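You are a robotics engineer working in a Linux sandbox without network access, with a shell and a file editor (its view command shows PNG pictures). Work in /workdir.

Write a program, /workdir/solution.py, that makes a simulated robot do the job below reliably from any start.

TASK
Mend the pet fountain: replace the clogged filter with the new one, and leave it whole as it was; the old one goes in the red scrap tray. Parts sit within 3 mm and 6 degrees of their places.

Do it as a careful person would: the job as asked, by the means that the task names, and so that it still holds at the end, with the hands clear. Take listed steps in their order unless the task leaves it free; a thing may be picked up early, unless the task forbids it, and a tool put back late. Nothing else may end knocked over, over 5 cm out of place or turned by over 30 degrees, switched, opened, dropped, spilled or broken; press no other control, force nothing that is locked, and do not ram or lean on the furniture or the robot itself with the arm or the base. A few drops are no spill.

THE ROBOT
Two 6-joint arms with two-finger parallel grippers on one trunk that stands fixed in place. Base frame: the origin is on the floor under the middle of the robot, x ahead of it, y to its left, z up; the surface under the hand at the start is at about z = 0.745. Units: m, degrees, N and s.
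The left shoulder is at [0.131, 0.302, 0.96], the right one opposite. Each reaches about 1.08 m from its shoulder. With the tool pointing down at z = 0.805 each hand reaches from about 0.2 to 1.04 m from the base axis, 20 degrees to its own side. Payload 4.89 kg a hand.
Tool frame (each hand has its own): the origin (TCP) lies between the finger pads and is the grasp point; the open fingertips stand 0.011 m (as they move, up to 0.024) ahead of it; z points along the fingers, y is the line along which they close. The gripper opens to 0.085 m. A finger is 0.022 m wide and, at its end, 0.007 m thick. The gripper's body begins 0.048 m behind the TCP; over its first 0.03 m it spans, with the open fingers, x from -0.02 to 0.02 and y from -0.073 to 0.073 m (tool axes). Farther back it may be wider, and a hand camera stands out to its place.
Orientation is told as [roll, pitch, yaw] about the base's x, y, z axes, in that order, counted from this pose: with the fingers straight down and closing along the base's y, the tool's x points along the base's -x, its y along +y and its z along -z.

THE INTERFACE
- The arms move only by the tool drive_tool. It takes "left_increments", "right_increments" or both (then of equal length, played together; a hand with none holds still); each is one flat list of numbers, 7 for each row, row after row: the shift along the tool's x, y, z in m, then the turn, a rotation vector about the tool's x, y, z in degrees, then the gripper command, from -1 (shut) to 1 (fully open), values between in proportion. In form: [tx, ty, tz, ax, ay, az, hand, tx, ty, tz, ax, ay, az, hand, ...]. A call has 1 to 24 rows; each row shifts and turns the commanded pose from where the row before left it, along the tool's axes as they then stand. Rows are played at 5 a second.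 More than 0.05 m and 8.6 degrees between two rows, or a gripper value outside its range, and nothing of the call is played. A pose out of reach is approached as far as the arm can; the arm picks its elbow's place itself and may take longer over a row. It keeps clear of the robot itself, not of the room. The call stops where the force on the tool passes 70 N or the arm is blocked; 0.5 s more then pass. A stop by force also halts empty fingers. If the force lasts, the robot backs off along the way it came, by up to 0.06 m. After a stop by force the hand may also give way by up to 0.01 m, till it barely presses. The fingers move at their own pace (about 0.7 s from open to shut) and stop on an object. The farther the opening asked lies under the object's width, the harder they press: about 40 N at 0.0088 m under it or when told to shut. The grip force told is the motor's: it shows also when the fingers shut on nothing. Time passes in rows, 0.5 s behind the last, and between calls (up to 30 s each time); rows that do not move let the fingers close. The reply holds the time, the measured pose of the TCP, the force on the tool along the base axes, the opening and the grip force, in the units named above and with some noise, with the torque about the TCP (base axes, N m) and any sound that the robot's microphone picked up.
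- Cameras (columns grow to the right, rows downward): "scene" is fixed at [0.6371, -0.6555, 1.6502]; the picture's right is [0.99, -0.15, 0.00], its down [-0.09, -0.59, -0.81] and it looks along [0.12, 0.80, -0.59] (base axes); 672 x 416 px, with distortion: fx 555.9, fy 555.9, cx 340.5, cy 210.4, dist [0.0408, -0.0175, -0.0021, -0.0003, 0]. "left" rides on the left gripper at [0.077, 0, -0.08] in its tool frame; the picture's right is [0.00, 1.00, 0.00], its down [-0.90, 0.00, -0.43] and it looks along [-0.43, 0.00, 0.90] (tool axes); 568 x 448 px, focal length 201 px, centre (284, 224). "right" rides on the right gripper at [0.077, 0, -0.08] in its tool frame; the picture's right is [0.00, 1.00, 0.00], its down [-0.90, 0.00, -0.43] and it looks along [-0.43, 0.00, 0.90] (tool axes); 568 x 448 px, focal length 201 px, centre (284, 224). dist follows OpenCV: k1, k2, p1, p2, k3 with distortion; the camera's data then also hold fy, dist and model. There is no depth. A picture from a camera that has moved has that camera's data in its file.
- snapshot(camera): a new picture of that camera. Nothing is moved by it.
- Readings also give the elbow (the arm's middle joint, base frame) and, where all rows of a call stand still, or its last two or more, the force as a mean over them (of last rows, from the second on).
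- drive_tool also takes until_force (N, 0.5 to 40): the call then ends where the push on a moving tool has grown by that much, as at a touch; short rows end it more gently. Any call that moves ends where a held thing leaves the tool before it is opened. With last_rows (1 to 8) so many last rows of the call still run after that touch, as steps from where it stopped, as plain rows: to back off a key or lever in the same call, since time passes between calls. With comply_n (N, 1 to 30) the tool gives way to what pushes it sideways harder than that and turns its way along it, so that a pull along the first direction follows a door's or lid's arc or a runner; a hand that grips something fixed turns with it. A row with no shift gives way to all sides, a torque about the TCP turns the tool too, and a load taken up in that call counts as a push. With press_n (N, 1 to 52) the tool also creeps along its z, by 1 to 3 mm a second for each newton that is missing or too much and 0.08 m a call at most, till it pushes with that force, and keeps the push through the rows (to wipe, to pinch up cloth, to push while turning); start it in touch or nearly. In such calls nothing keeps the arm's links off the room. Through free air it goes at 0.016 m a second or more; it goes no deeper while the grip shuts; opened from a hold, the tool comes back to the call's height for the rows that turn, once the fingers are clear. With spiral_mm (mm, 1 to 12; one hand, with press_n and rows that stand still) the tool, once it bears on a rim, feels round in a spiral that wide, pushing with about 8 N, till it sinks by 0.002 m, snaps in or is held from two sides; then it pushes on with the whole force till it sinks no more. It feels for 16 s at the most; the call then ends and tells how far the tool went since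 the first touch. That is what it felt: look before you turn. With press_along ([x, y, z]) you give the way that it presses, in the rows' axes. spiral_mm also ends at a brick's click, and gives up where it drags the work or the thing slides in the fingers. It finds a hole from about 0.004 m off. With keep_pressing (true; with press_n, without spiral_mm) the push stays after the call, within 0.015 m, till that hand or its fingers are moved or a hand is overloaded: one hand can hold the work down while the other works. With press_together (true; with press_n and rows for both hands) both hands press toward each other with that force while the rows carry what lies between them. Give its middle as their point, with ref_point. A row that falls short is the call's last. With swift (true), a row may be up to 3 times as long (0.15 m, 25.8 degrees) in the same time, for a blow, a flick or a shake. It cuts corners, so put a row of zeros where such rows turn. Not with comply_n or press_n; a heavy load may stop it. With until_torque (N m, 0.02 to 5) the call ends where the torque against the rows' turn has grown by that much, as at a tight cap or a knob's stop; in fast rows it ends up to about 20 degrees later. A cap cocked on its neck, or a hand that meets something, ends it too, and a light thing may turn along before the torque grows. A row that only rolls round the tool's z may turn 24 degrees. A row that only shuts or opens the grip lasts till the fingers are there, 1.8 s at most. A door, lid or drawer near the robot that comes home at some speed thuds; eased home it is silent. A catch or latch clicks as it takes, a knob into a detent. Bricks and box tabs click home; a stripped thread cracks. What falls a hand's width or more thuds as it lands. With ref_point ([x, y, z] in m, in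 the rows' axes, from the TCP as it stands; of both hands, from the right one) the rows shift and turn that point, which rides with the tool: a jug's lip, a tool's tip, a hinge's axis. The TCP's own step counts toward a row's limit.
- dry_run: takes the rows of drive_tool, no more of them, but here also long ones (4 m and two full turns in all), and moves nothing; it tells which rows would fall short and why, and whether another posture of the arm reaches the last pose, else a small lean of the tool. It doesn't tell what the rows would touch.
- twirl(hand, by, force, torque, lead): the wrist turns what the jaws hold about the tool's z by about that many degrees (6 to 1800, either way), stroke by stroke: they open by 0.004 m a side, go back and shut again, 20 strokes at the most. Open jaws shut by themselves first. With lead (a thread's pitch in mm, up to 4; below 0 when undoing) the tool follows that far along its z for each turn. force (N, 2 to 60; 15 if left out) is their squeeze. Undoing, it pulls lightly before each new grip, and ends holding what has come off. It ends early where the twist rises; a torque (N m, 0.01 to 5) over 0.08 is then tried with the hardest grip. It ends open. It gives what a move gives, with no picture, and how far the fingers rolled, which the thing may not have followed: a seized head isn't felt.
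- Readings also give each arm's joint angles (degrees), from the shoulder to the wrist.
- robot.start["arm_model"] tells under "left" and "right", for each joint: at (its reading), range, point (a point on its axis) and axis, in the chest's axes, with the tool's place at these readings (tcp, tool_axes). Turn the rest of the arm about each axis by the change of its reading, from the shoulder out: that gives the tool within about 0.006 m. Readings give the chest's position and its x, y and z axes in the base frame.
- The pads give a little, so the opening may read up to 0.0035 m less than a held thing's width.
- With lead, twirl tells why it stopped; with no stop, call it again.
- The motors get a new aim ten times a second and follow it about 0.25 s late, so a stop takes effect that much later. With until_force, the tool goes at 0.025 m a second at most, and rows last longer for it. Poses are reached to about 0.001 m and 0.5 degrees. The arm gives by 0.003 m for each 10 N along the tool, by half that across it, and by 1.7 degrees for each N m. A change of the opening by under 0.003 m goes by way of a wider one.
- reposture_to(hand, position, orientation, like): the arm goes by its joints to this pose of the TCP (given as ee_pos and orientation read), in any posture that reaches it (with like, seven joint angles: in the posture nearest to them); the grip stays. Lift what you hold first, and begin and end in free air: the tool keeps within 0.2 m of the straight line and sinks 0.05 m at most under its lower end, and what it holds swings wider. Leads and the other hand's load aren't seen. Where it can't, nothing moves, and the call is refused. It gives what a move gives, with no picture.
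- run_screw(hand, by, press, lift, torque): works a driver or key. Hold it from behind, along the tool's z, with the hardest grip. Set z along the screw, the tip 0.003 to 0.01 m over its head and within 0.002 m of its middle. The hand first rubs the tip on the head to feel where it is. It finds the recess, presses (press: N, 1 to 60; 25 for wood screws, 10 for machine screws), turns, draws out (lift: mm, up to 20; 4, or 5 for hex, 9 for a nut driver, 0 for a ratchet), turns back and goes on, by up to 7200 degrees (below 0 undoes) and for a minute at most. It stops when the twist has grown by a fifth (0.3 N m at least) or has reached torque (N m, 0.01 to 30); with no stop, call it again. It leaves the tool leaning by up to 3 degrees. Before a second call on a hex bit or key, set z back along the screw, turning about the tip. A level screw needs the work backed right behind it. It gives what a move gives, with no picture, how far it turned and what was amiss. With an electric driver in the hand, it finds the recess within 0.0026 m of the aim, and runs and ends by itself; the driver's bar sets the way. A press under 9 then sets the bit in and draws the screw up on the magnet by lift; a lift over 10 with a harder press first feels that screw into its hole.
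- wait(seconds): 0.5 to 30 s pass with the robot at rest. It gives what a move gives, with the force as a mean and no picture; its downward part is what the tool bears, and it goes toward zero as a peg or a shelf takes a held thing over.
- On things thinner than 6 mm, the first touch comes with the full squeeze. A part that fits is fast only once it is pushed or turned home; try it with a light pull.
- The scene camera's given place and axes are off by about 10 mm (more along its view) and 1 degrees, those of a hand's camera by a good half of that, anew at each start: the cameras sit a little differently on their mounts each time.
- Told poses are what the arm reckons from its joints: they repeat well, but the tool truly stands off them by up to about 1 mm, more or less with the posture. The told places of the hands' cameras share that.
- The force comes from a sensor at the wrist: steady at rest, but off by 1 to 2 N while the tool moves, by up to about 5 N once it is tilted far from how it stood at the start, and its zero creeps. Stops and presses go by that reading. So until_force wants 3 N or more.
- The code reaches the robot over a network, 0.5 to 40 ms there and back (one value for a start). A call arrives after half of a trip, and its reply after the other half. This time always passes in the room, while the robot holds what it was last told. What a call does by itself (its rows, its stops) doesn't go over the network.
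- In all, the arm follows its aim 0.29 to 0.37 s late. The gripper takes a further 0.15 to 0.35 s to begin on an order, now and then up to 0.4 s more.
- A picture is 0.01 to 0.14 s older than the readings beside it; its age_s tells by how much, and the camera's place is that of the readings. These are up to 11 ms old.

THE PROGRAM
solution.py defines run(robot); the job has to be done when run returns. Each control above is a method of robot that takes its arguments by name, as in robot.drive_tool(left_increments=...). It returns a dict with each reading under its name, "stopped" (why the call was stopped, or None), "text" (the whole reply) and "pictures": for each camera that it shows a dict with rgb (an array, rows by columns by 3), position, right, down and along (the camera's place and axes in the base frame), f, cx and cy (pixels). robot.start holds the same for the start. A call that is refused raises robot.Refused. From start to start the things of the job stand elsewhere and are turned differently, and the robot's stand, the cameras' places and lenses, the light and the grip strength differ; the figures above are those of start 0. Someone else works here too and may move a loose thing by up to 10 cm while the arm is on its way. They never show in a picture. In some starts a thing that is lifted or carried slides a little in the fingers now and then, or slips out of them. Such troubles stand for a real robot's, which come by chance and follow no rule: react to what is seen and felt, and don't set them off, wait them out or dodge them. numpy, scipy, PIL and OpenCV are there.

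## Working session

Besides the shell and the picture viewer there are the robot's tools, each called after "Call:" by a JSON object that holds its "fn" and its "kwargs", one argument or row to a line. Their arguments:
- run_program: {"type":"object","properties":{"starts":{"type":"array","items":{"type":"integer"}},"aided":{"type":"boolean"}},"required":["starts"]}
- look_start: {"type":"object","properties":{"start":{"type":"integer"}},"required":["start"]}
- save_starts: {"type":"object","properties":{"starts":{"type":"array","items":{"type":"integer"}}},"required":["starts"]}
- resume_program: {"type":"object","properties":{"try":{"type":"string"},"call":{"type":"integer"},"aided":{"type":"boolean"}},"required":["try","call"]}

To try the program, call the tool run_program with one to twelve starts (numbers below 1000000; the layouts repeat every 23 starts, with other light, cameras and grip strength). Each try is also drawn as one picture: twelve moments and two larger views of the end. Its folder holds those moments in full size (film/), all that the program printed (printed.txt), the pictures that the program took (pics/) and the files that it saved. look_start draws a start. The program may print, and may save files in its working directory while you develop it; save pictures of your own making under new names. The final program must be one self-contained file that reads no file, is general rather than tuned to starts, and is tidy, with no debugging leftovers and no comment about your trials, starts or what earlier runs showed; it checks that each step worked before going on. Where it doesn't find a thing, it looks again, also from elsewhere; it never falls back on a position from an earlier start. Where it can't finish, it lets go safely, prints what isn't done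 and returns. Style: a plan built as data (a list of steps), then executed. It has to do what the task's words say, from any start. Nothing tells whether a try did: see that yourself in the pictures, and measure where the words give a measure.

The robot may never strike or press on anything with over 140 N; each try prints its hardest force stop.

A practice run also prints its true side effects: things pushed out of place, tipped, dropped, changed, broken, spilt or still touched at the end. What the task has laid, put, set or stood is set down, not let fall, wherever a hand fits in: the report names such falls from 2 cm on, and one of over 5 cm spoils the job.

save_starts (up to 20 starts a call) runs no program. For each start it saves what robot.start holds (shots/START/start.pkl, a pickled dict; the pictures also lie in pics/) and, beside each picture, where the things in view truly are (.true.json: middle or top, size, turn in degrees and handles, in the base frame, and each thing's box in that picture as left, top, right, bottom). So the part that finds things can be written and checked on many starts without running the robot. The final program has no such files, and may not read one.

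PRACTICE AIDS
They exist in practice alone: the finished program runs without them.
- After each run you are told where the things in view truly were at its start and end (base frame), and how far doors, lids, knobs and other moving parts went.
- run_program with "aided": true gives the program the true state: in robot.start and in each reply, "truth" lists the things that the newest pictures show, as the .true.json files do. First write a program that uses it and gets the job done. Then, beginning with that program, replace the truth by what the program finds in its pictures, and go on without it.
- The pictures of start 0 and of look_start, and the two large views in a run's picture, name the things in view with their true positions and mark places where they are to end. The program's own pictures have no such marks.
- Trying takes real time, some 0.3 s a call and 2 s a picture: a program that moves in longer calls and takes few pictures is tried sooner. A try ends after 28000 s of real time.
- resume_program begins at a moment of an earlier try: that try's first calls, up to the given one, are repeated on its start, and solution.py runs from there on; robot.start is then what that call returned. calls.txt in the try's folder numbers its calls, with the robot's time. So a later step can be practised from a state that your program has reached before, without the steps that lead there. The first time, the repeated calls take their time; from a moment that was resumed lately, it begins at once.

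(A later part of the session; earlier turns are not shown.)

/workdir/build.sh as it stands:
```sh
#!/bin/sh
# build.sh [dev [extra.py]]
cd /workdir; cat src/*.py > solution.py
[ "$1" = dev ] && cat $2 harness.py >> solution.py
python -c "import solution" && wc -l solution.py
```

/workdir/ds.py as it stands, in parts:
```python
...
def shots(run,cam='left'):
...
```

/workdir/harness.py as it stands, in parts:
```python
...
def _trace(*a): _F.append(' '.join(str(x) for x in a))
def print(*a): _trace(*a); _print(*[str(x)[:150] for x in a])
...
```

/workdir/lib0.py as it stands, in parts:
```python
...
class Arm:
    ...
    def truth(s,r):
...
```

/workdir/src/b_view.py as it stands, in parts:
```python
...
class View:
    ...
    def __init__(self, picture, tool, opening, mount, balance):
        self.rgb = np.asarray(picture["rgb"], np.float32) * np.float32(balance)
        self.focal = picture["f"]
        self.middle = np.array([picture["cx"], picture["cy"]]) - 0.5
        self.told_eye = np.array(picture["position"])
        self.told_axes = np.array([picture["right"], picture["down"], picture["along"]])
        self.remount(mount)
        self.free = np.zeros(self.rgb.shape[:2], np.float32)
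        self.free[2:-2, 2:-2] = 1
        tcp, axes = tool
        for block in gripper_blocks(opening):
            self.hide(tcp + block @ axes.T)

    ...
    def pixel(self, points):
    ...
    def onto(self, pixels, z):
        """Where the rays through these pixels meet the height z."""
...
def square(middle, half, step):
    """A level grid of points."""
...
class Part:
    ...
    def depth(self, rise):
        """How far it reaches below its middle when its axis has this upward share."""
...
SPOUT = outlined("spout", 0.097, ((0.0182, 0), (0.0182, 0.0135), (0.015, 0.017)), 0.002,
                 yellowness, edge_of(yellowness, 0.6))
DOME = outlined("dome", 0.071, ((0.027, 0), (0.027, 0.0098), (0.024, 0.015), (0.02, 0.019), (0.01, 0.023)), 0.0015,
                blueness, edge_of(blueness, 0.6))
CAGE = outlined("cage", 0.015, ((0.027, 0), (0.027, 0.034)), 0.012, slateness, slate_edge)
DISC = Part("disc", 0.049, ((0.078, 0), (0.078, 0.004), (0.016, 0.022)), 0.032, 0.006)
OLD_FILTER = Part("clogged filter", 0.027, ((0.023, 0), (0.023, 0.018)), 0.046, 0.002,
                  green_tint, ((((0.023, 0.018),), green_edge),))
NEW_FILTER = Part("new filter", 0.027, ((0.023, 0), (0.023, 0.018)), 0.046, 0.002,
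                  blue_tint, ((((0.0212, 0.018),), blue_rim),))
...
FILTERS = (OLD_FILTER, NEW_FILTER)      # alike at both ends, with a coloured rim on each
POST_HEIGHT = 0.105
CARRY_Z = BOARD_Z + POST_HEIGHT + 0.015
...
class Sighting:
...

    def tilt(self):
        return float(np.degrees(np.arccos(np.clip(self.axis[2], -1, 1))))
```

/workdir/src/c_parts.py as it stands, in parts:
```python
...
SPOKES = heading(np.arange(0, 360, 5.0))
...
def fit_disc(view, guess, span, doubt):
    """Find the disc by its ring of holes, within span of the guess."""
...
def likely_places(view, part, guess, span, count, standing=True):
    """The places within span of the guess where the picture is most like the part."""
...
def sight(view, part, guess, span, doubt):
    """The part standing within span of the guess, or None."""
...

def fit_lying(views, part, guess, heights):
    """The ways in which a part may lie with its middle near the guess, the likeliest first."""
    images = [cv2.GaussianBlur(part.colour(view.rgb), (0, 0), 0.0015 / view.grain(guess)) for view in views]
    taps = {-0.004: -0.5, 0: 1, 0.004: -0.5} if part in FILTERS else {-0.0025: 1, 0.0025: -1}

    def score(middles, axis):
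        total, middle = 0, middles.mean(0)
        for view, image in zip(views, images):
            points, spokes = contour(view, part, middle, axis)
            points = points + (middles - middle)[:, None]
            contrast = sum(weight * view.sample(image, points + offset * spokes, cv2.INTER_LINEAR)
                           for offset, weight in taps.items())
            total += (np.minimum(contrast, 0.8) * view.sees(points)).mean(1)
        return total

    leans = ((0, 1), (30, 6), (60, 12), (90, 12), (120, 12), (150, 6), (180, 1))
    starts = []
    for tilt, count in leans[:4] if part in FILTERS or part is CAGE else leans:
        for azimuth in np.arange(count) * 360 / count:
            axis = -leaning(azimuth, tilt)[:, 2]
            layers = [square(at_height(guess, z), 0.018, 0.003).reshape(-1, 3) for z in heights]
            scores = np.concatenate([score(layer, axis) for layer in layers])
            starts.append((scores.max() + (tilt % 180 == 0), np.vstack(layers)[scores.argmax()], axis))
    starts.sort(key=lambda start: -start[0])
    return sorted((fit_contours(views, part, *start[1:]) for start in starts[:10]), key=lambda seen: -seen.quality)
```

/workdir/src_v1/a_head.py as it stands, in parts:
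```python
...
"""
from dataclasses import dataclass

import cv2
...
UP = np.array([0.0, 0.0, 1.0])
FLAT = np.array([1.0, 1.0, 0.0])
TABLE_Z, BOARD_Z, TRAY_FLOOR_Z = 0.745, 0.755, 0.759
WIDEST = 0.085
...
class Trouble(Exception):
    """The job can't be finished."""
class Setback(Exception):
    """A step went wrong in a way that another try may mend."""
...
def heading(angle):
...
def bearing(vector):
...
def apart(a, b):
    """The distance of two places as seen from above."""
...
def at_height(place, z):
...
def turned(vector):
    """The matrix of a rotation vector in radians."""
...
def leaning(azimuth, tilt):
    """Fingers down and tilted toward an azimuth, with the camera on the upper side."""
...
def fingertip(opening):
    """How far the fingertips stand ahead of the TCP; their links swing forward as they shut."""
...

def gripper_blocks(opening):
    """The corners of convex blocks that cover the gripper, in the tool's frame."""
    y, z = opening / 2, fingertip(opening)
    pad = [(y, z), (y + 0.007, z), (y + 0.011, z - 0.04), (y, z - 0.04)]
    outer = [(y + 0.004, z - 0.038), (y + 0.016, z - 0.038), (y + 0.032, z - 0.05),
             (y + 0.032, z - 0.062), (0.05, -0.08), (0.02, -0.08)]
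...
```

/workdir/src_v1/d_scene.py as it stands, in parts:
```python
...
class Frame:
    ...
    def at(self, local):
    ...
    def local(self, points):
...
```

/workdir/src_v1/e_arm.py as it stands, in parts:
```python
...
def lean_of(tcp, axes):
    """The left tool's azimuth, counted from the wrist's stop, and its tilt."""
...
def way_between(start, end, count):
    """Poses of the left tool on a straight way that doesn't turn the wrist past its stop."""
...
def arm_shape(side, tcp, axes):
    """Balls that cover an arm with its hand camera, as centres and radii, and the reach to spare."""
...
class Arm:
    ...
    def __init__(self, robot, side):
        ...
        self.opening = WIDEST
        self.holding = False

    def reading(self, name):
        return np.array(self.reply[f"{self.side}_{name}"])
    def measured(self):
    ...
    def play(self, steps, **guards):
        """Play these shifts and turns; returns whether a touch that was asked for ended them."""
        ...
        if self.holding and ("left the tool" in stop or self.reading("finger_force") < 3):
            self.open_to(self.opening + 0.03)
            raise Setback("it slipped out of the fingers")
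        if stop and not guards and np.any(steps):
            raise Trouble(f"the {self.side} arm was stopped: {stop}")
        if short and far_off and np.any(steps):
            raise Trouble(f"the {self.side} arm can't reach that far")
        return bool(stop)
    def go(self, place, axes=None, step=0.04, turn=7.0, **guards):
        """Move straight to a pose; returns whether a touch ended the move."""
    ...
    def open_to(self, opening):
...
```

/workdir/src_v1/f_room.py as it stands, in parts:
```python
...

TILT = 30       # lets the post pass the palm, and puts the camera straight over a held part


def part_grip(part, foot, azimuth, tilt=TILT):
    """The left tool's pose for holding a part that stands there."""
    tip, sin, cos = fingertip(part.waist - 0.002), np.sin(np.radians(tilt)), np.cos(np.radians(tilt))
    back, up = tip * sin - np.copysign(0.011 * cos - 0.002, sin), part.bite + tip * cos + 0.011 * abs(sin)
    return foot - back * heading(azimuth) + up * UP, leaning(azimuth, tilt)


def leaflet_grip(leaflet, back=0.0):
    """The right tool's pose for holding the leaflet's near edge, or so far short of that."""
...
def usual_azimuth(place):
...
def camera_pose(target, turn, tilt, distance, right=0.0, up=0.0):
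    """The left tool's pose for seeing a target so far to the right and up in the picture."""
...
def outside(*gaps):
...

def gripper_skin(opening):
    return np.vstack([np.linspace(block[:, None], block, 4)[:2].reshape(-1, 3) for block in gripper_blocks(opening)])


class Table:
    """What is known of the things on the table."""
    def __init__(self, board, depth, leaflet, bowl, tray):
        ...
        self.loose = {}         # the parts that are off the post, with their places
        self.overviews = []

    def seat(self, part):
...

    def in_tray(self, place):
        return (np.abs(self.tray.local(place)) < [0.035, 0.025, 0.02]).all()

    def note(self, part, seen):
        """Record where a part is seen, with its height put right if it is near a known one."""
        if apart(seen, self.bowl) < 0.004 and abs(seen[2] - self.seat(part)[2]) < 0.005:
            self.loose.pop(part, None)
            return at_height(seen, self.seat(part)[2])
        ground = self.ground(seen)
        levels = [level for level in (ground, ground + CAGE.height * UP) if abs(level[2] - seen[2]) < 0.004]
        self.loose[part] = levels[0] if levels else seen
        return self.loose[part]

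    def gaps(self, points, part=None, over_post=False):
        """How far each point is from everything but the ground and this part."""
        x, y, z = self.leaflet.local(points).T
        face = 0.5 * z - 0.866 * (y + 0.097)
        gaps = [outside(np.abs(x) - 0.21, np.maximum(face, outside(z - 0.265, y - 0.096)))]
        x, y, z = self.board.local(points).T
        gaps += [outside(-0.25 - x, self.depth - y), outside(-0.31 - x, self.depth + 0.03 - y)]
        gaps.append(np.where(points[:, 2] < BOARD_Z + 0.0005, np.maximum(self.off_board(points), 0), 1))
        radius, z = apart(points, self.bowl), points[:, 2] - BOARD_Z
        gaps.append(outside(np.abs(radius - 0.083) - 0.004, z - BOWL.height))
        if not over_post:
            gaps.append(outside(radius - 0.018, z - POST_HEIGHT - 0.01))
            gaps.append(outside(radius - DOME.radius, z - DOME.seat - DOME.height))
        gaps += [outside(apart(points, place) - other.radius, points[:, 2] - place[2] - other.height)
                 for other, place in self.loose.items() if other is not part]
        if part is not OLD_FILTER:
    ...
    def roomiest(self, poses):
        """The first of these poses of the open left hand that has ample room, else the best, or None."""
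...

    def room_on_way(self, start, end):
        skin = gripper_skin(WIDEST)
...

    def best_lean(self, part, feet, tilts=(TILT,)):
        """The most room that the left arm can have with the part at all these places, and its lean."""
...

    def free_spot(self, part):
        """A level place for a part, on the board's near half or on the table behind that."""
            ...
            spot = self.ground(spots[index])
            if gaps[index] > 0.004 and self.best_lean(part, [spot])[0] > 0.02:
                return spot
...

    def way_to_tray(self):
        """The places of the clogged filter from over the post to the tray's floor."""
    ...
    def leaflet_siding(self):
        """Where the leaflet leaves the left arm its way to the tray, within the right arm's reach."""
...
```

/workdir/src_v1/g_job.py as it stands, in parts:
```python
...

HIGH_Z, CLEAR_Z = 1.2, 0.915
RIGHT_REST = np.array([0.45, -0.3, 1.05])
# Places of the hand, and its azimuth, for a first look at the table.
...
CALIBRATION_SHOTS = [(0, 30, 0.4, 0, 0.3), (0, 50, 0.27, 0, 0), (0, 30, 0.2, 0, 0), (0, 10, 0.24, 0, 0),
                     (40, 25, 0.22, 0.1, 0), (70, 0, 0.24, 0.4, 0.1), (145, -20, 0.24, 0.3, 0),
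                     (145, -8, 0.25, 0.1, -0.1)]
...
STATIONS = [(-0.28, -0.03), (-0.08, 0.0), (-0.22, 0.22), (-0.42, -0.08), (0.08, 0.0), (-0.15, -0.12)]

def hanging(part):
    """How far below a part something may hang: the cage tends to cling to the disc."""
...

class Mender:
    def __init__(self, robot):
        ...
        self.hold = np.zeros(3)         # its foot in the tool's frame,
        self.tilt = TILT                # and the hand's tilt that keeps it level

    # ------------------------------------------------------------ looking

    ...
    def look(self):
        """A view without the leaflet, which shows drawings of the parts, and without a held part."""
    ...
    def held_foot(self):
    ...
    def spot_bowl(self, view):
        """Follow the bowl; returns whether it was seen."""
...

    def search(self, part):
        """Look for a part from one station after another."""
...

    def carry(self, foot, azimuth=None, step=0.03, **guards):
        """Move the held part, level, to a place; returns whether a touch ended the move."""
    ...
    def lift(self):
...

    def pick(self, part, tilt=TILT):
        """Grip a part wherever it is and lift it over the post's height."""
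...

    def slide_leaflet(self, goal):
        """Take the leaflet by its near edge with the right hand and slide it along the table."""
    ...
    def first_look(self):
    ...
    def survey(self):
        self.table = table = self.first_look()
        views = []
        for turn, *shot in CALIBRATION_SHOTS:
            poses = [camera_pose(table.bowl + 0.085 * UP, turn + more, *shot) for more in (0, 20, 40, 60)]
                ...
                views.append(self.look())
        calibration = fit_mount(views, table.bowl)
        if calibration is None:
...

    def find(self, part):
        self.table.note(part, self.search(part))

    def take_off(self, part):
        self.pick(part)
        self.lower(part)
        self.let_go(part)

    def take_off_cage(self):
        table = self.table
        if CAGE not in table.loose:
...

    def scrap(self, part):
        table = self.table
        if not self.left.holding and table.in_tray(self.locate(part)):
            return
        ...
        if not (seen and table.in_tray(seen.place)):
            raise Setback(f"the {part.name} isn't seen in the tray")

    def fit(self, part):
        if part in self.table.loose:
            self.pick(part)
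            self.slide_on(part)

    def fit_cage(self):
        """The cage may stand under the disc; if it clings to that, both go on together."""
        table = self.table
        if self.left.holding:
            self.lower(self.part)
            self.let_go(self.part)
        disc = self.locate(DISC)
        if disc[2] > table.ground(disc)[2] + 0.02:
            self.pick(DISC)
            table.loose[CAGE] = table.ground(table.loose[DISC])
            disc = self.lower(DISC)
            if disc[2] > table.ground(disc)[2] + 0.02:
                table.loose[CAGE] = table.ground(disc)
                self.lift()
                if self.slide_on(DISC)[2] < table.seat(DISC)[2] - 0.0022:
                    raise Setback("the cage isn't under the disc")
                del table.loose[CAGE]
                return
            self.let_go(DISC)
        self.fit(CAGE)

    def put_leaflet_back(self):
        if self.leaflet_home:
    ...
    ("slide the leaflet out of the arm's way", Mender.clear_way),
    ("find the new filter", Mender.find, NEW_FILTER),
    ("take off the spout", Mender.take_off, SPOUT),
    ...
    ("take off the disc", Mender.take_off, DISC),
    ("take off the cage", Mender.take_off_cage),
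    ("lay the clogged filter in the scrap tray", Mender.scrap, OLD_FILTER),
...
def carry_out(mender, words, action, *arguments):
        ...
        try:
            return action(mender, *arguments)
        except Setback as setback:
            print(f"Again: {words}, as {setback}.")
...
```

```bash
cd /workdir; python - <<'E'
p='src/f_room.py'; s=open(p).read()
s=s.replace('''def leaflet_grip(''','''def lowest(tcp, axes, opening):
    return tcp[2] + (np.vstack(gripper_blocks(opening)) @ axes[2]).min()


def fallen_grips(part, seen):
    """Grips with a level closing line on a part that lies anyhow: pose, width, tilt, and the part's lean."""
    middle, axis = seen.middle(part), np.array(seen.axis)
    for azimuth in bearing(axis) + np.arange(0, 360, 10):
        skew = abs(axis @ heading(azimuth + 90))
        lean = np.degrees(np.arctan2(-axis @ heading(azimuth), axis[2]))
        for tilt in range(-45, 71, 5):
            axes = leaning(azimuth, tilt)
            if skew > 0.97 and part not in (DOME, DISC):
                width, point, lean = part.height, middle - (part.radius - 0.012) * axes[:, 2], None
            elif skew < 0.2 and part is not DISC:
                width, point = part.waist, middle
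            elif skew < 0.05 and abs(tilt - lean) < 33:
                width, point = part.waist, middle + 0.009 * axis
            else:
                continue
            tcp = point - (fingertip(width) - 0.007) * axes[:, 2]
            short = middle[2] - part.depth(axis[2]) + 0.002 - lowest(tcp, axes, width)
            if short < 0.008:
                yield (tcp + max(short, 0) * UP, axes), width, tilt, lean


def leaflet_grip(''')
s=s.replace('''def gripper_skin(opening):
    return np.vstack([np.linspace(block[:, None], block, 4)[:2].reshape(-1, 3) for block in gripper_blocks(opening)])
''','''@cache
def gripper_skin(opening):
    points = [np.linspace(block[:, None], block, 4)[:2].reshape(-1, 3) for block in gripper_blocks(opening)]
    return np.unique(np.vstack(points), axis=0)
''')
a=s.index("    def in_tray("); b=s.index("    def gaps(")
s=s[:a]+'''    def in_tray(self, place):
        return (np.abs(self.tray.local(place)) < [0.05, 0.04, 0.045]).all()

    def place_of(self, part):
        return self.loose.get(part, self.seat(part))

    def raised(self, place):
        """Whether a place is as high over the ground as the cage's top."""
        return abs(place[2] - self.ground(place)[2] - CAGE.height) < 0.005

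    def cage_covered(self):
        return DISC in self.loose and self.raised(self.loose[DISC])

    def note(self, part, seen):
        """Record where a part is seen, with its height put right if it is near a known one."""
        rise = seen[2] - self.seat(part)[2]
        if apart(seen, self.bowl) < 0.004 and -0.007 < rise < 0.005:
            self.loose.pop(part, None)
            if part is DISC and rise > -0.0022:     # without the cage the disc sits lower
                self.loose.pop(CAGE, None)
            return at_height(seen, self.seat(part)[2])
        ground = self.ground(seen)
        if part is DISC and self.raised(seen):
            self.loose[CAGE], seen = ground, ground + CAGE.height * UP
        self.loose[part] = ground if abs(ground[2] - seen[2]) < 0.004 else seen
        return self.loose[part]

'''+s[b:]
s=s.replace('''            gaps.append(outside(radius - 0.018, z - POST_HEIGHT - 0.01))
            gaps.append(outside(radius - DOME.radius, z - DOME.seat - DOME.height))
''','''            gaps += [outside(radius - 0.008, z - POST_HEIGHT - 0.005), outside(radius - 0.024, z - OLD_FILTER.seat)]
            gaps += [outside(radius - other.waist / 2, z - other.seat - other.height)
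                     for other in (*FILTERS, CAGE, DOME, SPOUT) if other not in self.loose and other is not part]
''')
a=s.index("    def room_on_way("); b=s.index("    def best_lean(")
s=s[:a]+'''    def way(self, start, end, low):
        """Poses that take the left hand over everything, at least so high; None if there is no room."""
        def room(way):
            poses = [pose for leg in zip([start] + way, way + [end]) for pose in way_between(*leg, 8)]
            rooms = [self.room("left", *pose, gripper_skin(WIDEST)) if pose[0][2] > low - 0.001
                     else 4 * arm_shape("left", *pose)[2] for pose in poses[:-1]]
            return min(*rooms, 0.015)

        heights = [(max(start[0][2], z), max(end[0][2], z)) for z in (low, 1.05, HIGH_Z)]
        heights += [(z, z) for z in (1.1, 1.0, low)]
        ways = [[(at_height(start[0], first), start[1]), (at_height(end[0], last), end[1])] for first, last in heights]
        best = next((way for way in ways if room(way) >= 0.015), None) or max(ways, key=room)
        return best if room(best) > -0.015 else None

'''+s[b:]
s=s.replace('''    def free_spot(self, part):''','''    def grip_lean(self, part, foot, tilt=TILT):
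        """The room and azimuth for gripping a part at a place and for hovering over that."""
        return self.best_lean(part, [foot, at_height(foot, max(foot[2] + HOVER, CARRY_Z + hanging(part)))], [tilt])[:2]

    def free_spot(self, part):''')
s=s.replace("self.best_lean(part, [spot])[0] > 0.02","self.grip_lean(part, spot)[0] > 0.02")
s=s.replace('''    def way_to_tray(self):''','''    def righting(self, part, seen):
        """Poses for gripping a fallen part and for setting it down as upright as can be, and its width."""
        def room(pose, width):
            skin = gripper_skin(width + 0.016)
            return min(self.room("left", pose[0] + rise * UP, pose[1], skin, part) for rise in (0, 0.05, 0.16))

        def set_down(grip, width, tilt, rise):
            hold = grip[1].T @ (seen.middle(part) - grip[0])
            poses = [(spot + part.depth(rise) * UP - axes @ hold, axes)
                     for axes in (leaning(usual_azimuth(spot) + turn, tilt) for turn in range(-15, 320, 15))]
            short = max(spot[2] + 0.002 - lowest(*poses[0], width), 0)
            poses = [(tcp + short * UP, axes) for tcp, axes in poses]
            pose = max(poses, key=lambda pose: min(room(pose, width), 0.015))
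            return pose if short < 0.012 and room(pose, width) > 0.004 else None

        spot = self.free_spot(part)
        grips = [(min(room(pose, width), 0.015), pose, width, *rest) for pose, width, *rest in fallen_grips(part, seen)]
        steepest = np.degrees(np.arctan2(part.radius, part.height / 2)) - 6
        options = []
        for spare, pose, width, tilt, lean in grips:
            for rank, goal in enumerate((0, 20, 40, steepest, 90, None)):
                if (lean is None) == (goal is None) and spare > 0:
                    final = tilt if lean is None else tilt - lean + np.copysign(goal, lean)
                    rise = seen.axis[2] if lean is None else np.cos(np.radians(goal))
                    cost = rank - 100 * spare + (abs(tilt - 15) ** 2 + abs(final - 15) ** 2) / 5000
                    options.append((cost, pose, width, final, rise))
        tried = set()
        for _, pose, width, final, rise in sorted(options, key=lambda option: option[0]):
            if -45 <= final <= 81 and (key := (round(final / 3), rise)) not in tried:
                tried.add(key)
                if down := set_down(pose, width, final, rise):
                    return pose, down, width
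        raise Trouble(f"the hand can't get at the {part.name}")

    def way_to_tray(self):''')
s=s.replace('''TILT = 30       # lets the post pass the palm, and puts the camera straight over a held part
''','''TILT = 30       # lets the post pass the palm, and puts the camera straight over a held part
HOVER = 0.11
HIGH_Z, CLEAR_Z = 1.2, 0.915


def hanging(part):
    """How far below a part something may hang: the cage tends to cling to the disc."""
    return CAGE.height if part is DISC else 0.0
''')
open(p,'w').write(s)

p='src/a_head.py'; s=open(p).read()
s=s.replace("from dataclasses import dataclass\n","from copy import copy\nfrom dataclasses import dataclass\nfrom functools import cache\n")
s=s.replace("def gripper_blocks","@cache\ndef gripper_blocks")
open(p,'w').write(s)

p='src/b_view.py'; s=open(p).read()
s=s.replace("gripper_blocks(opening)","gripper_blocks(round(float(opening), 4))")
open(p,'w').write(s)

p='src/e_arm.py'; s=open(p).read()
s=s.replace('''raise Trouble(f"the {self.side} arm can't reach that far")''','''raise Setback(f"the {self.side} arm fell short")''')
open(p,'w').write(s)

p='src/c_parts.py'; s=open(p).read()
s+='''

def fit_tilted_disc(view, guess, span):
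    """Find the disc, however it leans, by seeing it from cameras that lean with it."""
    sightings = [fit_disc(view, guess, span, 0.02)]
    for turn in (turned(np.radians(20) * spoke) for spoke in SPOKES[::9]):
        tilted = copy(view)
        tilted.eye, tilted.axes = guess + (view.eye - guess) @ turn, view.axes @ turn
        seen = fit_disc(tilted, guess, span, 0.025)
        sightings.append(Sighting(guess + turn @ (seen.place - guess), seen.quality, turn @ seen.axis))
    return max(sightings, key=lambda seen: seen.quality)


def way_up(views, part, sightings, ground):
    """The likeliest of some ways to lie, with its top at the right end."""
    return sightings[0]
'''
s=s.replace("def fit_lying(views, part, guess, heights):","def fit_lying(views, part, guess):")
s=s.replace('''            layers = [square(at_height(guess, z), 0.018, 0.003).reshape(-1, 3) for z in heights]
''','')
s=s.replace('''    starts = []
    for tilt, count in leans''','''    layers = [square(views[0].onto(views[0].pixel(guess), z), 0.015, 0.003).reshape(-1, 3)
              for z in np.arange(TABLE_Z + 0.008, CARRY_Z + 0.01, 0.006)]
    starts = []
    for tilt, count in leans''')
open(p,'w').write(s)

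p='src/g_job.py'; s=open(p).read()
s=s.replace("HIGH_Z, CLEAR_Z = 1.2, 0.915\n","")
a=s.index("def hanging(part)"); b=s.index("class Mender")
s=s[:a].rstrip()+'''
INSPECTION_SHOTS = [(0, 25, 0.19), (0, 10, 0.16, 0.7, -0.1), (0, 35, 0.16, 0, 0.55), (0, 10, 0.16, -0.7, -0.1)]


'''+s[b:]
s=s.replace('''        self.tilt = TILT                # and the hand's tilt that keeps it level
''','''        self.tilt = TILT                # and the hand's tilt that keeps it level
        self.unseen = []                # parts that haven't been seen to stand since they were touched
''')
a=s.index("    def search(self, part)"); b=s.index("    def carry(")
s=s[:a]+'''    def peer(self, target, turn, tilt, distance, *aside):
        """A view of a target from about that side and distance, or None if the arm has no room."""
        pose = self.table.roomiest([camera_pose(target, turn + more, tilt, distance * farther, *aside)
                                    for farther in (1, 1.25, 1.5) for more in (0, 20, 40, 60)])
        if pose:
            self.travel(*pose)
            return self.look()

    def inspect(self, part, middle):
        """How a part lies, from several sides."""
        views = []
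        for shot in INSPECTION_SHOTS[:1] if part is DISC else INSPECTION_SHOTS:
            if view := self.peer(middle, *shot):
                views.append(view)
        if part is DISC and views:
            return fit_tilted_disc(views[0], middle, 0.03)
        if len(views) > 1:
            return way_up(views, part, fit_lying(views, part, middle), self.table.ground(middle))
        return Sighting(middle, 0.0)

    def search(self, part):
        """Look for a part over its last place, then from one station after another."""
        table = self.table
        stations = [table.board.at([along, back, 0.01]) for along, back in STATIONS]
        for middle in [table.ground(table.place_of(part))] * (part in self.unseen) + stations:
            view = self.peer(middle, 0, TILT, 0.36)
            if not view:
                continue
            self.spot_bowl(view)
            guesses = [(middle, 0.25), (middle + hanging(part) * UP, 0.25),
                       (table.seat(DISC), 0.09), (table.seat(part), 0.02)]
            found = [seen for guess, span in guesses if (seen := sight(view, part, guess, span, 0.006))]
            found.sort(key=lambda seen: -seen.quality)
            if found and found[0].quality > 0.7 and part in FILTERS:
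                return found[0]
            if part is DISC:
                found.append(fit_tilted_disc(view, middle + 0.03 * UP, 0.2))
            else:
                found += [fit_lying([view], part, place + part.height / 2 * UP)[0]
                          for place in likely_places(view, part, middle, 0.25, 3, standing=False)]
            best = max(found, key=lambda seen: seen.quality, default=None)
            if best and best.quality > 0.4 and (seen := self.inspect(part, best.middle(part))).quality > 0.4:
                return seen
        raise Trouble(f"the {part.name} isn't to be found")

    def locate(self, part, tilt=TILT):
        """Hover over a part till it is seen at rest; returns its place."""
        table = self.table
        for _ in range(8):
            guess = table.place_of(part)
            self.travel(*part_grip(part, guess + HOVER * UP, table.grip_lean(part, guess, tilt)[1], tilt))
            view = self.look()
            if part not in table.loose:
                self.spot_bowl(view)
            expected = table.place_of(part)
            seen = sight(view, part, expected, 0.02, 0.004) or sight(view, part, expected, 0.13, 0.004)
            if not seen:
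                self.unseen = [part]
                self.recover()
            elif apart(table.note(part, seen.place), guess) < 0.004:
                return table.note(part, seen.place)
        raise Setback(f"the {part.name} doesn't come to rest")

    # ------------------------------------------------------------ moving

    def travel(self, place, axes):
        """Take the left hand to a pose, over all that is on the way."""
        arm, way = self.left, []
        if apart(arm.place, place) > 0.015 or np.abs(arm.axes - axes).max() > 0.1:
            low = CLEAR_Z + arm.holding * (0.01 + 2 * hanging(self.part))
            way = self.table.way((arm.place, arm.axes), (place, axes), low)
            if way is None:
                raise Trouble("the left arm has no way to go")
        for pose in way + [(place, axes)]:
            if np.linalg.norm(pose[0] - arm.place) > 0.003 or np.abs(pose[1] - arm.axes).max() > 0.02:
                arm.go(*pose)

'''+s[b:]
a=s.index("    def pick(self"); b=s.index("    def slide_leaflet(")
s=s[:a]+'''    def descend(self, part, place, axes):
        """Put the open fingers round a part."""
        if self.left.go(place, axes, step=0.005, until_force=6):
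            self.left.go(self.left.place + 0.05 * UP)
            self.unseen = [part]
            raise Setback(f"the fingers met something by the {part.name}")

    def grasp(self, part, foot, width):
        arm = self.left
        tcp, axes = arm.measured()
        self.unseen = [part, CAGE] if part is DISC else [part]
        if abs(arm.open_to(width - 0.009) - width + 0.001) > 0.004 or arm.reading("finger_force") < 10:
            arm.open_to(width + 0.02)
            raise Setback(f"the fingers didn't shut on the {part.name}")
        self.part, self.hold, arm.holding = part, axes.T @ (foot - tcp) * [1, 0, 1], True
        self.table.loose[part] = foot

    def pick(self, part, tilt=TILT):
        """Grip a part wherever it stands and lift it over the post's height."""
        table, arm = self.table, self.left
        if not arm.holding:
            arm.opening = min(part.waist + 0.022, WIDEST)
            foot = self.locate(part, tilt)
            room, azimuth = table.grip_lean(part, foot, tilt)
            if room <= 0:
                self.move_out(part, Sighting(foot, 1.0))
                raise Setback(f"the {part.name} stood in a tight place")
            for height in (0.045, 0.0):
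                pose = part_grip(part, foot + height * UP, azimuth, tilt)
                arm.go(*pose) if height else self.descend(part, *pose)
                seen = sight(self.look(), part, foot, 0.015, 0.003)
                if not seen or apart(seen.place, foot) > 0.004:
                    raise Setback(f"the {part.name} has moved")
                foot = table.note(part, seen.place)
            self.tilt = tilt
            self.grasp(part, foot, part.waist)
        self.lift()

    def lower(self, part):
        """Bring the held part down on a free spot; returns where it touched."""
        spot = self.table.free_spot(part)
        self.carry(at_height(spot, CARRY_Z + hanging(part)), self.table.grip_lean(part, spot, self.tilt)[1])
        self.look()
        self.carry(spot + (hanging(part) + 0.05) * UP, step=0.02)
        if not self.carry(spot - 0.012 * UP, step=0.005, until_force=3):
            raise Setback(f"the {part.name} met no ground")
        return self.table.note(part, self.held_foot())

    def let_go(self, part):
        """Open, rise, and see that the part stands."""
        foot = self.table.note(part, self.held_foot())
        self.left.open_to(part.waist + 0.02)
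        self.left.go(self.left.place + 0.08 * UP, step=0.02)
        seen = sight(self.look(), part, foot, 0.02, 0.004)
        if not seen or seen.tilt() > 4:
            raise Setback(f"the {part.name} doesn't stand where it was put")
        self.table.note(part, seen.place)
        self.unseen = []

    def slide_on(self, part):
        """Slide the held part down the post to its seat."""
        table, arm, over = self.table, self.left, CARRY_Z + hanging(part)
        azimuth = table.grip_lean(part, table.seat(part))[1]
        for side in (0, 40, -40):
            self.carry(at_height(table.bowl, over) - (part.radius + 0.05) * heading(azimuth + side), azimuth)
            if self.spot_bowl(self.look()):
                break
        else:
            raise Setback("the bowl isn't to be seen")
        self.carry(at_height(table.bowl, over), azimuth)
        for _ in range(5):
            view = self.look()
            if part is not DISC:
                self.spot_bowl(view)
            error = (table.bowl - self.held_foot()) * FLAT
            if np.linalg.norm(error) > 0.0003:
                arm.go(arm.place + error)
            if np.linalg.norm(error) < 0.001:
                break
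        force = 15 if part is SPOUT else 8
        for feeling in (False, True, True):
            if feeling:
                arm.play([np.zeros(6)] * 2, press_n=force, spiral_mm=4, press_along=(-arm.axes[2]).tolist())
            drop = self.held_foot()[2] - table.seat(part)[2]
            if drop > 0.003:
                arm.go(arm.place - (drop + 0.008) * UP, step=0.005, until_force=force)
            if self.held_foot()[2] < table.seat(part)[2] + 0.003:
                break
        else:
            self.carry(at_height(self.held_foot(), over + part.height))
            self.lower(part)
            arm.open_to(part.waist + 0.02)
            raise Setback(f"the {part.name} didn't slide down the post")
        self.let_go(part)
        if part in table.loose:
            raise Setback(f"the {part.name} isn't in its seat")

    def move_out(self, part, seen):
        """Grip a part as it lies and set it down in the open, as upright as the arm can turn it."""
        arm = self.left
        self.table.loose[part] = seen.middle(part) - part.height / 2 * UP
        grip, (tcp, axes), width = self.table.righting(part, seen)
        arm.opening = width + 0.016
        self.travel(grip[0] + 0.06 * UP, grip[1])
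        self.descend(part, *grip)
        self.grasp(part, self.table.loose[part], width)
        try:
            self.travel(tcp + (hanging(part) + 0.03) * UP, axes)
            arm.go(tcp - 0.004 * UP, step=0.004, until_force=3)
        finally:
            self.table.loose[part] = self.table.ground(self.held_foot())
        arm.open_to(width + 0.025)
        arm.go(arm.place + 0.08 * UP, step=0.02)

    def stand_up(self, part):
        """Find a part that may have fallen, and see to it that it stands."""
        table = self.table
        for _ in range(6):
            seen = self.search(part)
            if part is OLD_FILTER and table.in_tray(seen.middle(part)):
                table.loose[part] = seen.middle(part)
                return
            if seen.tilt() < (3 if part is DISC else 8):
                place = table.note(part, seen.place)
                if part not in table.loose or place[2] == table.ground(place)[2] or table.cage_covered() and part is DISC:
                    return
            self.move_out(part, seen)
        raise Trouble(f"the {part.name} won't stand")

    def recover(self):
        """Look after the parts that left the hand unseen."""
        table = self.table
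        if self.unseen and not self.left.holding:
            if self.part is self.unseen[0] and self.left.slipped:
                table.loose[self.part], self.left.slipped = table.ground(self.held_foot()), False
            for part in list(self.unseen):
                hidden = table.cage_covered() or DISC not in table.loose and CAGE not in table.loose
                if part is not CAGE or not hidden:
                    self.stand_up(part)
            self.unseen = []

'''+s[b:]
a=s.index("        for turn, *shot in CALIBRATION_SHOTS:"); b=s.index("        calibration = fit_mount")
s=s[:a].replace("        views = []\n    def","XX")+s[b:]
s=s.replace('''        self.table = table = self.first_look()
        views = []
''','''        self.table = table = self.first_look()
        views = [view for shot in CALIBRATION_SHOTS if (view := self.peer(table.bowl + 0.085 * UP, *shot))]
''')
a=s.index("    def find(self, part)"); b=s.index("    def scrap(")
s=s[:a]+'''    def take_off(self, part):
        if self.left.holding or part not in self.table.loose:
            self.pick(part)
            self.lower(part)
            self.let_go(part)

'''+s[b:]
s=s.replace("if not self.left.holding and table.in_tray(self.locate(part)):","if not self.left.holding and table.in_tray(table.place_of(part)):")
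s=s.replace('''            raise Setback(f"the {part.name} isn't seen in the tray")
''','''            raise Setback(f"the {part.name} isn't seen in the tray")
        self.unseen = []
''')
a=s.index("    def fit(self, part)"); b=s.index("    def put_leaflet_back(")
s=s[:a]+'''    def fit(self, part):
        if part is DISC:
            self.fit_cage()
        if part in self.table.loose:
            self.pick(part)
            self.slide_on(part)

    def fit_cage(self):
        """The cage may stand under the disc; if it clings to that, both go on together."""
        table = self.table
        if CAGE not in table.loose:
            return
        if self.part is DISC and self.left.holding or table.cage_covered() or DISC not in table.loose:
            self.pick(DISC)
            if table.raised(self.lower(DISC)):
                self.lift()
                self.slide_on(DISC)
            else:
                self.let_go(DISC)
        if DISC in table.loose:
            self.fit(CAGE)
        if CAGE in table.loose:
            raise Setback("the cage isn't under the disc")

'''+s[b:]
s=s.replace("Mender.find, NEW_FILTER","Mender.stand_up, NEW_FILTER").replace("Mender.take_off_cage","Mender.take_off, CAGE")
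s=s.replace('''        try:
            return action(mender, *arguments)''','''        try:
            mender.recover()
            return action(mender, *arguments)''')
open(p,'w').write(s)
p='src/e_arm.py'; s=open(p).read()
s=s.replace("        self.holding = False\n\n    def reading","        self.holding = self.slipped = False\n\n    def reading")
s=s.replace("            self.open_to(self.opening + 0.03)\n","            self.open_to(self.opening + 0.03)\n            self.slipped = True\n")
open(p,'w').write(s)
E
./build.sh dev
cat > r3.py <<'E'
from vt3 import *
rng=np.random.default_rng(1)
s=[x for x in ds.shots('runs/024_start26') if 'overlook' in x['tag']]
T=table(3); T.leaflet=T.leaflet_siding(); T.overviews=[view(x) for x in s[:2]]
T.loose={NEW_FILTER:np.array([0.667,0.024,0.755]),SPOUT:np.array([0.83,0.088,0.755]),DOME:np.array([0.746,0.146,0.755]),DISC:np.array([0.597,0.278,0.745])}
for part,tilt in ((DOME,180),(SPOUT,180),(CAGE,180),(CAGE,90),(NEW_FILTER,90),(DISC,15)):
  for k in range(2):
    g=T.ground(np.array([0.76,0.0,0])+rng.uniform(-.03,.03,3)); az=rng.uniform(0,360); ax=-leaning(az,tilt)[:,2]
    mid=g+part.depth(ax[2])*UP; t0=time.time()
    try:
        grip,down,w=T.righting(part,Sighting(mid-part.height/2*ax,1,ax))
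        fin=down[1]@grip[1].T@ax
        print(part.name,tilt,round(az),'grip',np.round(lean_of(*grip)),grip[0].round(3),'down',np.round(lean_of(*down)),down[0].round(3),w,'final',round(np.degrees(np.arccos(fin[2]))),'%.1f'%(time.time()-t0), T.way((grip[0]+0.0*UP,grip[1]),(down[0]+0.03*UP,down[1]),0.925) is not None)
    except Trouble as e: print(part.name,tilt,e,'%.1f'%(time.time()-t0))
E
python r3.py
```

```text
1694 solution.py
dome 180 342 grip [212. -40.] [0.753 0.022 0.78 ] down [88. 79.] [0.739 0.136 0.785] 0.054 final 61 1.6 False
dome 180 147 grip [237. -40.] [ 0.744 -0.012  0.78 ] down [88. 79.] [0.739 0.136 0.785] 0.054 final 61 1.6 False
spout 180 194 grip [ 44. -30.] [ 0.769 -0.023  0.783] down [42. 60.] [0.838 0.069 0.781] 0.036 final 90 1.5 True
spout 180 163 grip [ 33. -30.] [0.757 0.022 0.783] down [42. 60.] [0.838 0.069 0.781] 0.036 final 90 1.5 True
cage 180 94 grip [274. -30.] [ 0.739 -0.013  0.784] down [35. 60.] [0.758 0.004 0.789] 0.054 final 90 1.5 False
cage 180 353 grip [173. -30.] [ 0.768 -0.012  0.784] down [35. 60.] [0.758 0.004 0.789] 0.054 final 90 1.6 True
cage 90 100 grip [270. -20.] [0.788 0.009 0.795] down [65. 70.] [ 0.762 -0.001  0.777] 0.054 final 10 0.6 False/workdir/r3.py:13: RuntimeWarning: invalid value encountered in arccos
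  print(part.name,tilt,round(az),'grip',np.round(lean_of(*grip)),grip[0].round(3),'down',np.round(lean_of(*down)),down[0].round(3),w,'final',round(np.degrees(np.arccos(fin[2]))),'%.1f'%(time.time()-t0), T.way((grip[0]+0.0*UP,grip[1]),(down[0]+0.03*UP,down[1]),0.925) is not None)
Traceback (most recent call last):
  File "/workdir/r3.py", line 13, in <module>
    print(part.name,tilt,round(az),'grip',np.round(lean_of(*grip)),grip[0].round(3),'down',np.round(lean_of(*down)),down[0].round(3),w,'final',round(np.degrees(np.arccos(fin[2]))),'%.1f'%(time.time()-t0), T.way((grip[0]+0.0*UP,grip[1]),(down[0]+0.03*UP,down[1]),0.925) is not None)
                                                                                                                                               ~~~~~^^^^^^^^^^^^^^^^^^^^^^^^^^^^^^^
ValueError: cannot convert float NaN to integer
```

```bash
cd /workdir; python - <<'E'
p='src/f_room.py'; s=open(p).read()
s=s.replace('''        best = next(''','''        for z in (low + 0.03, 1.1):
            turns = [(at_height(TURNING_PLACE, z), leaning(lean_of(*pose)[0], 0)) for pose in (start, end)]
            ways += [[ways[0][0], *turns, ways[0][1]], [ways[5][0], *turns, ways[5][1]]]
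        best = next(''')
s=s.replace("HIGH_Z, CLEAR_Z = 1.2, 0.915\n","HIGH_Z, CLEAR_Z = 1.2, 0.915\nTURNING_PLACE = np.array([0.6, 0.05, 0.0])      # near enough for the left hand to turn any way\n")
s=s.replace("yield (tcp + max(short, 0) * UP, axes), width, tilt, lean","yield (tcp + max(short, 0) * UP, axes), width, tilt, lean, skew * (lean is not None)")
s=s.replace("for spare, pose, width, tilt, lean in grips:","for spare, pose, width, tilt, lean, skew in grips:")
s=s.replace("cost = rank - 100 * spare +","cost = rank + 4 * skew - 100 * spare +")
open(p,'w').write(s)
E
sed -i 's/np.arccos(fin\[2\])/np.arccos(np.clip(fin[2],-1,1))/' r3.py
cat >> r3.py <<'E'
for p in (OLD_FILTER,CAGE): T.loose[p]=np.array([1.07,0.4,0.76])
for part,tilt in ((CAGE,90),(CAGE,0),(NEW_FILTER,90),(NEW_FILTER,0),(DOME,180)):
  out=[]
  for k in range(10):
    az=rng.uniform(0,360); b=rng.uniform(0,360); ax=-leaning(az,tilt)[:,2]
    mid=T.bowl+0.052*heading(b)+(0.004+part.depth(ax[2]))*UP
    try:
        grip,down,w=T.righting(part,Sighting(mid-part.height/2*ax,1,ax)); out.append((round((az-b)%180),w))
    except Trouble as e: out.append((round((az-b)%180),None))
  print(part.name,tilt,sorted(out,key=lambda o:o[0]))
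E
python r3.py
```

```text
dome 180 342 grip [212. -40.] [0.753 0.022 0.78 ] down [88. 79.] [0.739 0.136 0.785] 0.054 final 61 1.6 True
dome 180 147 grip [237. -40.] [ 0.744 -0.012  0.78 ] down [88. 79.] [0.739 0.136 0.785] 0.054 final 61 1.6 True
spout 180 194 grip [ 44. -30.] [ 0.769 -0.023  0.783] down [42. 60.] [0.838 0.069 0.781] 0.036 final 90 1.5 True
spout 180 163 grip [ 33. -30.] [0.757 0.022 0.783] down [42. 60.] [0.838 0.069 0.781] 0.036 final 90 1.5 True
cage 180 94 grip [274. -30.] [ 0.739 -0.013  0.784] down [35. 60.] [0.758 0.004 0.789] 0.054 final 90 1.6 True
cage 180 353 grip [173. -30.] [ 0.768 -0.012  0.784] down [35. 60.] [0.758 0.004 0.789] 0.054 final 90 1.6 True
cage 90 100 grip [280. -15.] [0.788 0.01  0.795] down [65. 75.] [ 0.762 -0.001  0.776] 0.054 final 0 0.6 True
cage 90 42 grip [222. -30.] [0.735 0.024 0.794] down [35. 60.] [0.758 0.004 0.779] 0.054 final 0 0.6 True
new filter 90 330 grip [150. -30.] [0.761 0.02  0.791] down [36. 60.] [0.736 0.038 0.778] 0.046 final 0 0.6 True
new filter 90 22 grip [202. -30.] [ 0.725 -0.001  0.791] down [36. 60.] [0.736 0.038 0.778] 0.046 final 0 0.6 True
disc 15 94 grip [274.   5.] [0.769 0.02  0.811] down [-11.  20.] [ 0.783 -0.009  0.791] 0.032 final 0 0.2 True
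disc 15 271 grip [91.  5.] [0.78  0.001 0.811] down [-11.  20.] [ 0.783 -0.009  0.791] 0.032 final 0 0.2 True
cage 90 [(19, None), (27, None), (40, None), (96, 0.034), (118, 0.034), (140, None), (143, None), (146, None), (153, None), (178, 0.054)]
cage 0 [(20, None), (23, None), (58, None), (61, None), (92, None), (97, None), (123, None), (149, None), (159, None), (170, None)]
new filter 90 [(5, 0.046), (21, 0.046), (56, 0.018), (80, 0.018), (85, 0.018), (123, 0.018), (125, 0.018), (141, 0.018), (169, 0.046), (170, 0.046)]
new filter 0 [(25, None), (29, None), (66, None), (75, None), (89, None), (91, None), (130, None), (146, None), (164, None), (178, None)]
dome 180 [(9, None), (11, None), (29, None), (32, None), (65, None), (68, None), (71, None), (80, None), (85, None), (169, None)]
```

```bash
cd /workdir; python - <<'E'
p='src/b_view.py'; s=open(p).read()
s=s.replace('''    def tilt(self):''','''    def reversed(self, part):
        return Sighting(self.place + part.height * np.array(self.axis), self.quality, -np.array(self.axis))

    def tilt(self):''')
open(p,'w').write(s)
p='src/g_job.py'; s=open(p).read()
s=s.replace('''        arm.go(arm.place + 0.08 * UP, step=0.02)

    def stand_up''','''        arm.go(arm.place + 0.08 * UP, step=0.02)
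        return axes @ grip[1].T @ seen.axis

    def stand_up''')
s=s.replace("as upright as the arm can turn it.","as upright as can be; returns its axis then.")
s=s.replace('''        table = self.table
        for _ in range(6):
            seen = self.search(part)
''','''        table, expected = self.table, np.zeros(3)
        for _ in range(6):
            seen = self.search(part)
            if abs(seen.axis[2]) < 0.3 and expected @ seen.axis < -0.5:
                seen = seen.reversed(part)
''')
s=s.replace("            self.move_out(part, seen)\n        raise","            expected = self.move_out(part, seen)\n        raise")
open(p,'w').write(s)
E
cat > x_turn.py <<'E'


# ---- experiment: turn parts upside down and right them again
TN={SPOUT:'yellow spout',DOME:'blue fountain dome',DISC:'drinking disc',CAGE:'filter cage',OLD_FILTER:'clogged filter',NEW_FILTER:'new filter'}
_search=Mender.search
def search(m,part):
    seen=_search(m,part); t=m.robot.truth[TN[part]]
    _trace('   SEEN',part.name,'true tilt',t['tilt'],'got',round(seen.tilt()),round(bearing(seen.axis)),((seen.middle(part)-t['centre'])*1000).round(1),round(seen.quality,2))
    if part not in FILTERS and abs(t['tilt']-90)>30 and (t['tilt']<90)!=(seen.tilt()<90): seen=seen.reversed(part)
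    return seen
Mender.search=search
def flip(m,part):
    if part is CAGE and m.table.cage_covered(): return
    exp=np.zeros(3)
    for _ in range(3):
        m.unseen=[part]; seen=m.search(part)
        if abs(seen.axis[2])<0.3 and exp@seen.axis<-0.5: seen=seen.reversed(part)
        if seen.tilt()>170 or part in FILTERS and seen.tilt()>60: break
        exp=-m.move_out(part,seen.reversed(part))
    m.unseen=[part]; m.stand_up(part); m.unseen=[]
PLAN=PLAN[:3]+[('f',flip,NEW_FILTER),PLAN[3],('f',flip,SPOUT),PLAN[4],('f',flip,DOME),PLAN[5],PLAN[6],('f',flip,CAGE)]
E
./build.sh dev x_turn.py
```

```text
1725 solution.py
```

Call:
{"fn": "run_program", "kwargs": {
  "starts": [25,26,33,31],
  "aided": true
}}

```text
start 25: the program ran to its end; ended at 1201 s after 703 calls; force stops 0; side effects: none; picture: runs/025_start25/film.png
truly, at the start (base frame, m): new filter middle [0.695, 0.111, 0.764], turned 45.0 degrees; drinking disc middle [0.884, 0.233, 0.815], turned 45.0 degrees; blue fountain dome middle [0.884, 0.233, 0.837], turned 45.0 degrees; yellow spout middle [0.884, 0.233, 0.86], turned 45.0 degrees; pet scrap top [1.085, 0.414, 0.759], turned 45.0 degrees
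truly, at the end (base frame, m): filter cage middle [0.599, 0.237, 0.772], turned 131.0 degrees; new filter middle [0.725, 0.194, 0.764], turned 96.0 degrees; drinking disc middle [0.76, 0.045, 0.766], turned 23.0 degrees; blue fountain dome middle [0.686, 0.301, 0.756], turned -130.0 degrees; yellow spout middle [0.916, 0.076, 0.763], turned 70.0 degrees; clogged filter middle [0.884, 0.233, 0.791], turned 45.0 degrees; pet scrap top [1.085, 0.414, 0.759], turned 45.0 degrees; pet fountain bowl middle [0.884, 0.233, 0.807], turned 45.0 degrees; grey pet board middle [0.909, 0.209, 0.75], turned 45.0 degrees; pet fountain leaflet middle [0.688, 0.641, 0.878], turned 44.0 degrees
Again: f, as the fingers met something by the cage.
Again: f, as the left arm fell short.
Stopped, as the hand can't get at the cage. Not done: f.

start 26: the program ran to its end; ended at 506 s after 294 calls; force stops 0; side effects: none; picture: runs/025_start26/film.png
truly, at the start (base frame, m): new filter middle [0.667, 0.024, 0.764], turned -165.0 degrees; drinking disc middle [0.884, 0.234, 0.815], turned 45.0 degrees; blue fountain dome middle [0.884, 0.234, 0.837], turned 45.0 degrees; yellow spout middle [0.884, 0.234, 0.86], turned 45.0 degrees; pet scrap top [1.085, 0.414, 0.759], turned 45.0 degrees
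truly, at the end (base frame, m): new filter middle [0.704, 0.27, 0.754], turned -146.0 degrees; drinking disc middle [0.884, 0.234, 0.815], turned 45.0 degrees; blue fountain dome middle [0.884, 0.234, 0.837], turned 45.0 degrees; yellow spout middle [0.884, 0.234, 0.86], turned 45.0 degrees; pet scrap top [1.085, 0.414, 0.759], turned 45.0 degrees; pet fountain bowl middle [0.884, 0.234, 0.807], turned 45.0 degrees; grey pet board middle [0.909, 0.209, 0.75], turned 45.0 degrees; pet fountain leaflet middle [0.666, 0.629, 0.878], turned 45.0 degrees; red scrap tray middle [1.085, 0.414, 0.766], turned 45.0 degrees
Again: f, as it slipped out of the fingers.
Again: f, as it slipped out of the fingers.
Again: f, as the left arm fell short.
Stopped, as the left arm has no way to go. Not done: f; take off the spout; f; take off the dome; f; take off the disc; take off the cage; f.

start 33: the program ran to its end; ended at 278 s after 169 calls; force stops 0; side effects: none; picture: runs/025_start33/film.png
truly, at the start (base frame, m): new filter middle [0.829, -0.027, 0.764], turned -26.0 degrees; drinking disc middle [0.884, 0.233, 0.815], turned 45.0 degrees; blue fountain dome middle [0.884, 0.233, 0.837], turned 45.0 degrees; yellow spout middle [0.884, 0.233, 0.86], turned 45.0 degrees; pet scrap top [1.085, 0.414, 0.759], turned 45.0 degrees; pet fountain leaflet middle [0.691, 0.455, 0.878], turned 45.0 degrees
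truly, at the end (base frame, m): new filter middle [0.857, 0.066, 0.778], turned -108.0 degrees; drinking disc middle [0.884, 0.233, 0.815], turned 40.0 degrees; blue fountain dome middle [0.885, 0.233, 0.837], turned 40.0 degrees; yellow spout middle [0.884, 0.233, 0.86], turned 45.0 degrees; pet scrap top [1.085, 0.414, 0.759], turned 45.0 degrees
Again: f, as the fingers met something by the new filter.
Again: f, as the fingers met something by the new filter.
Stopped, as the left arm has no way to go. Not done: f; take off the spout; f; take off the dome; f; take off the disc; take off the cage; f.

start 31: the program ran to its end; ended at 541 s after 325 calls; force stops 0; side effects: none; picture: runs/025_start31/film.png
truly, at the start (base frame, m): new filter middle [0.789, -0.128, 0.764], turned 132.0 degrees; drinking disc middle [0.919, 0.198, 0.815], turned 45.0 degrees; blue fountain dome middle [0.919, 0.198, 0.837], turned 45.0 degrees; yellow spout middle [0.919, 0.198, 0.86], turned 45.0 degrees; pet scrap top [1.121, 0.379, 0.759], turned 45.0 degrees
truly, at the end (base frame, m): new filter middle [0.932, 0.042, 0.764], turned 103.0 degrees; drinking disc middle [0.919, 0.198, 0.815], turned 45.0 degrees; blue fountain dome middle [0.919, 0.198, 0.837], turned 45.0 degrees; yellow spout middle [0.136, -0.122, 0.054], turned -171.0 degrees; pet scrap top [1.121, 0.379, 0.759], turned 45.0 degrees
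Again: f, as the left arm fell short.
Again: f, as the left arm fell short.
Again: f, as the left arm fell short.
Again: f, as it slipped out of the fingers.
Stopped, as the spout isn't to be found. Not done: f; take off the dome; f; take off the disc; take off the cage; f.
```

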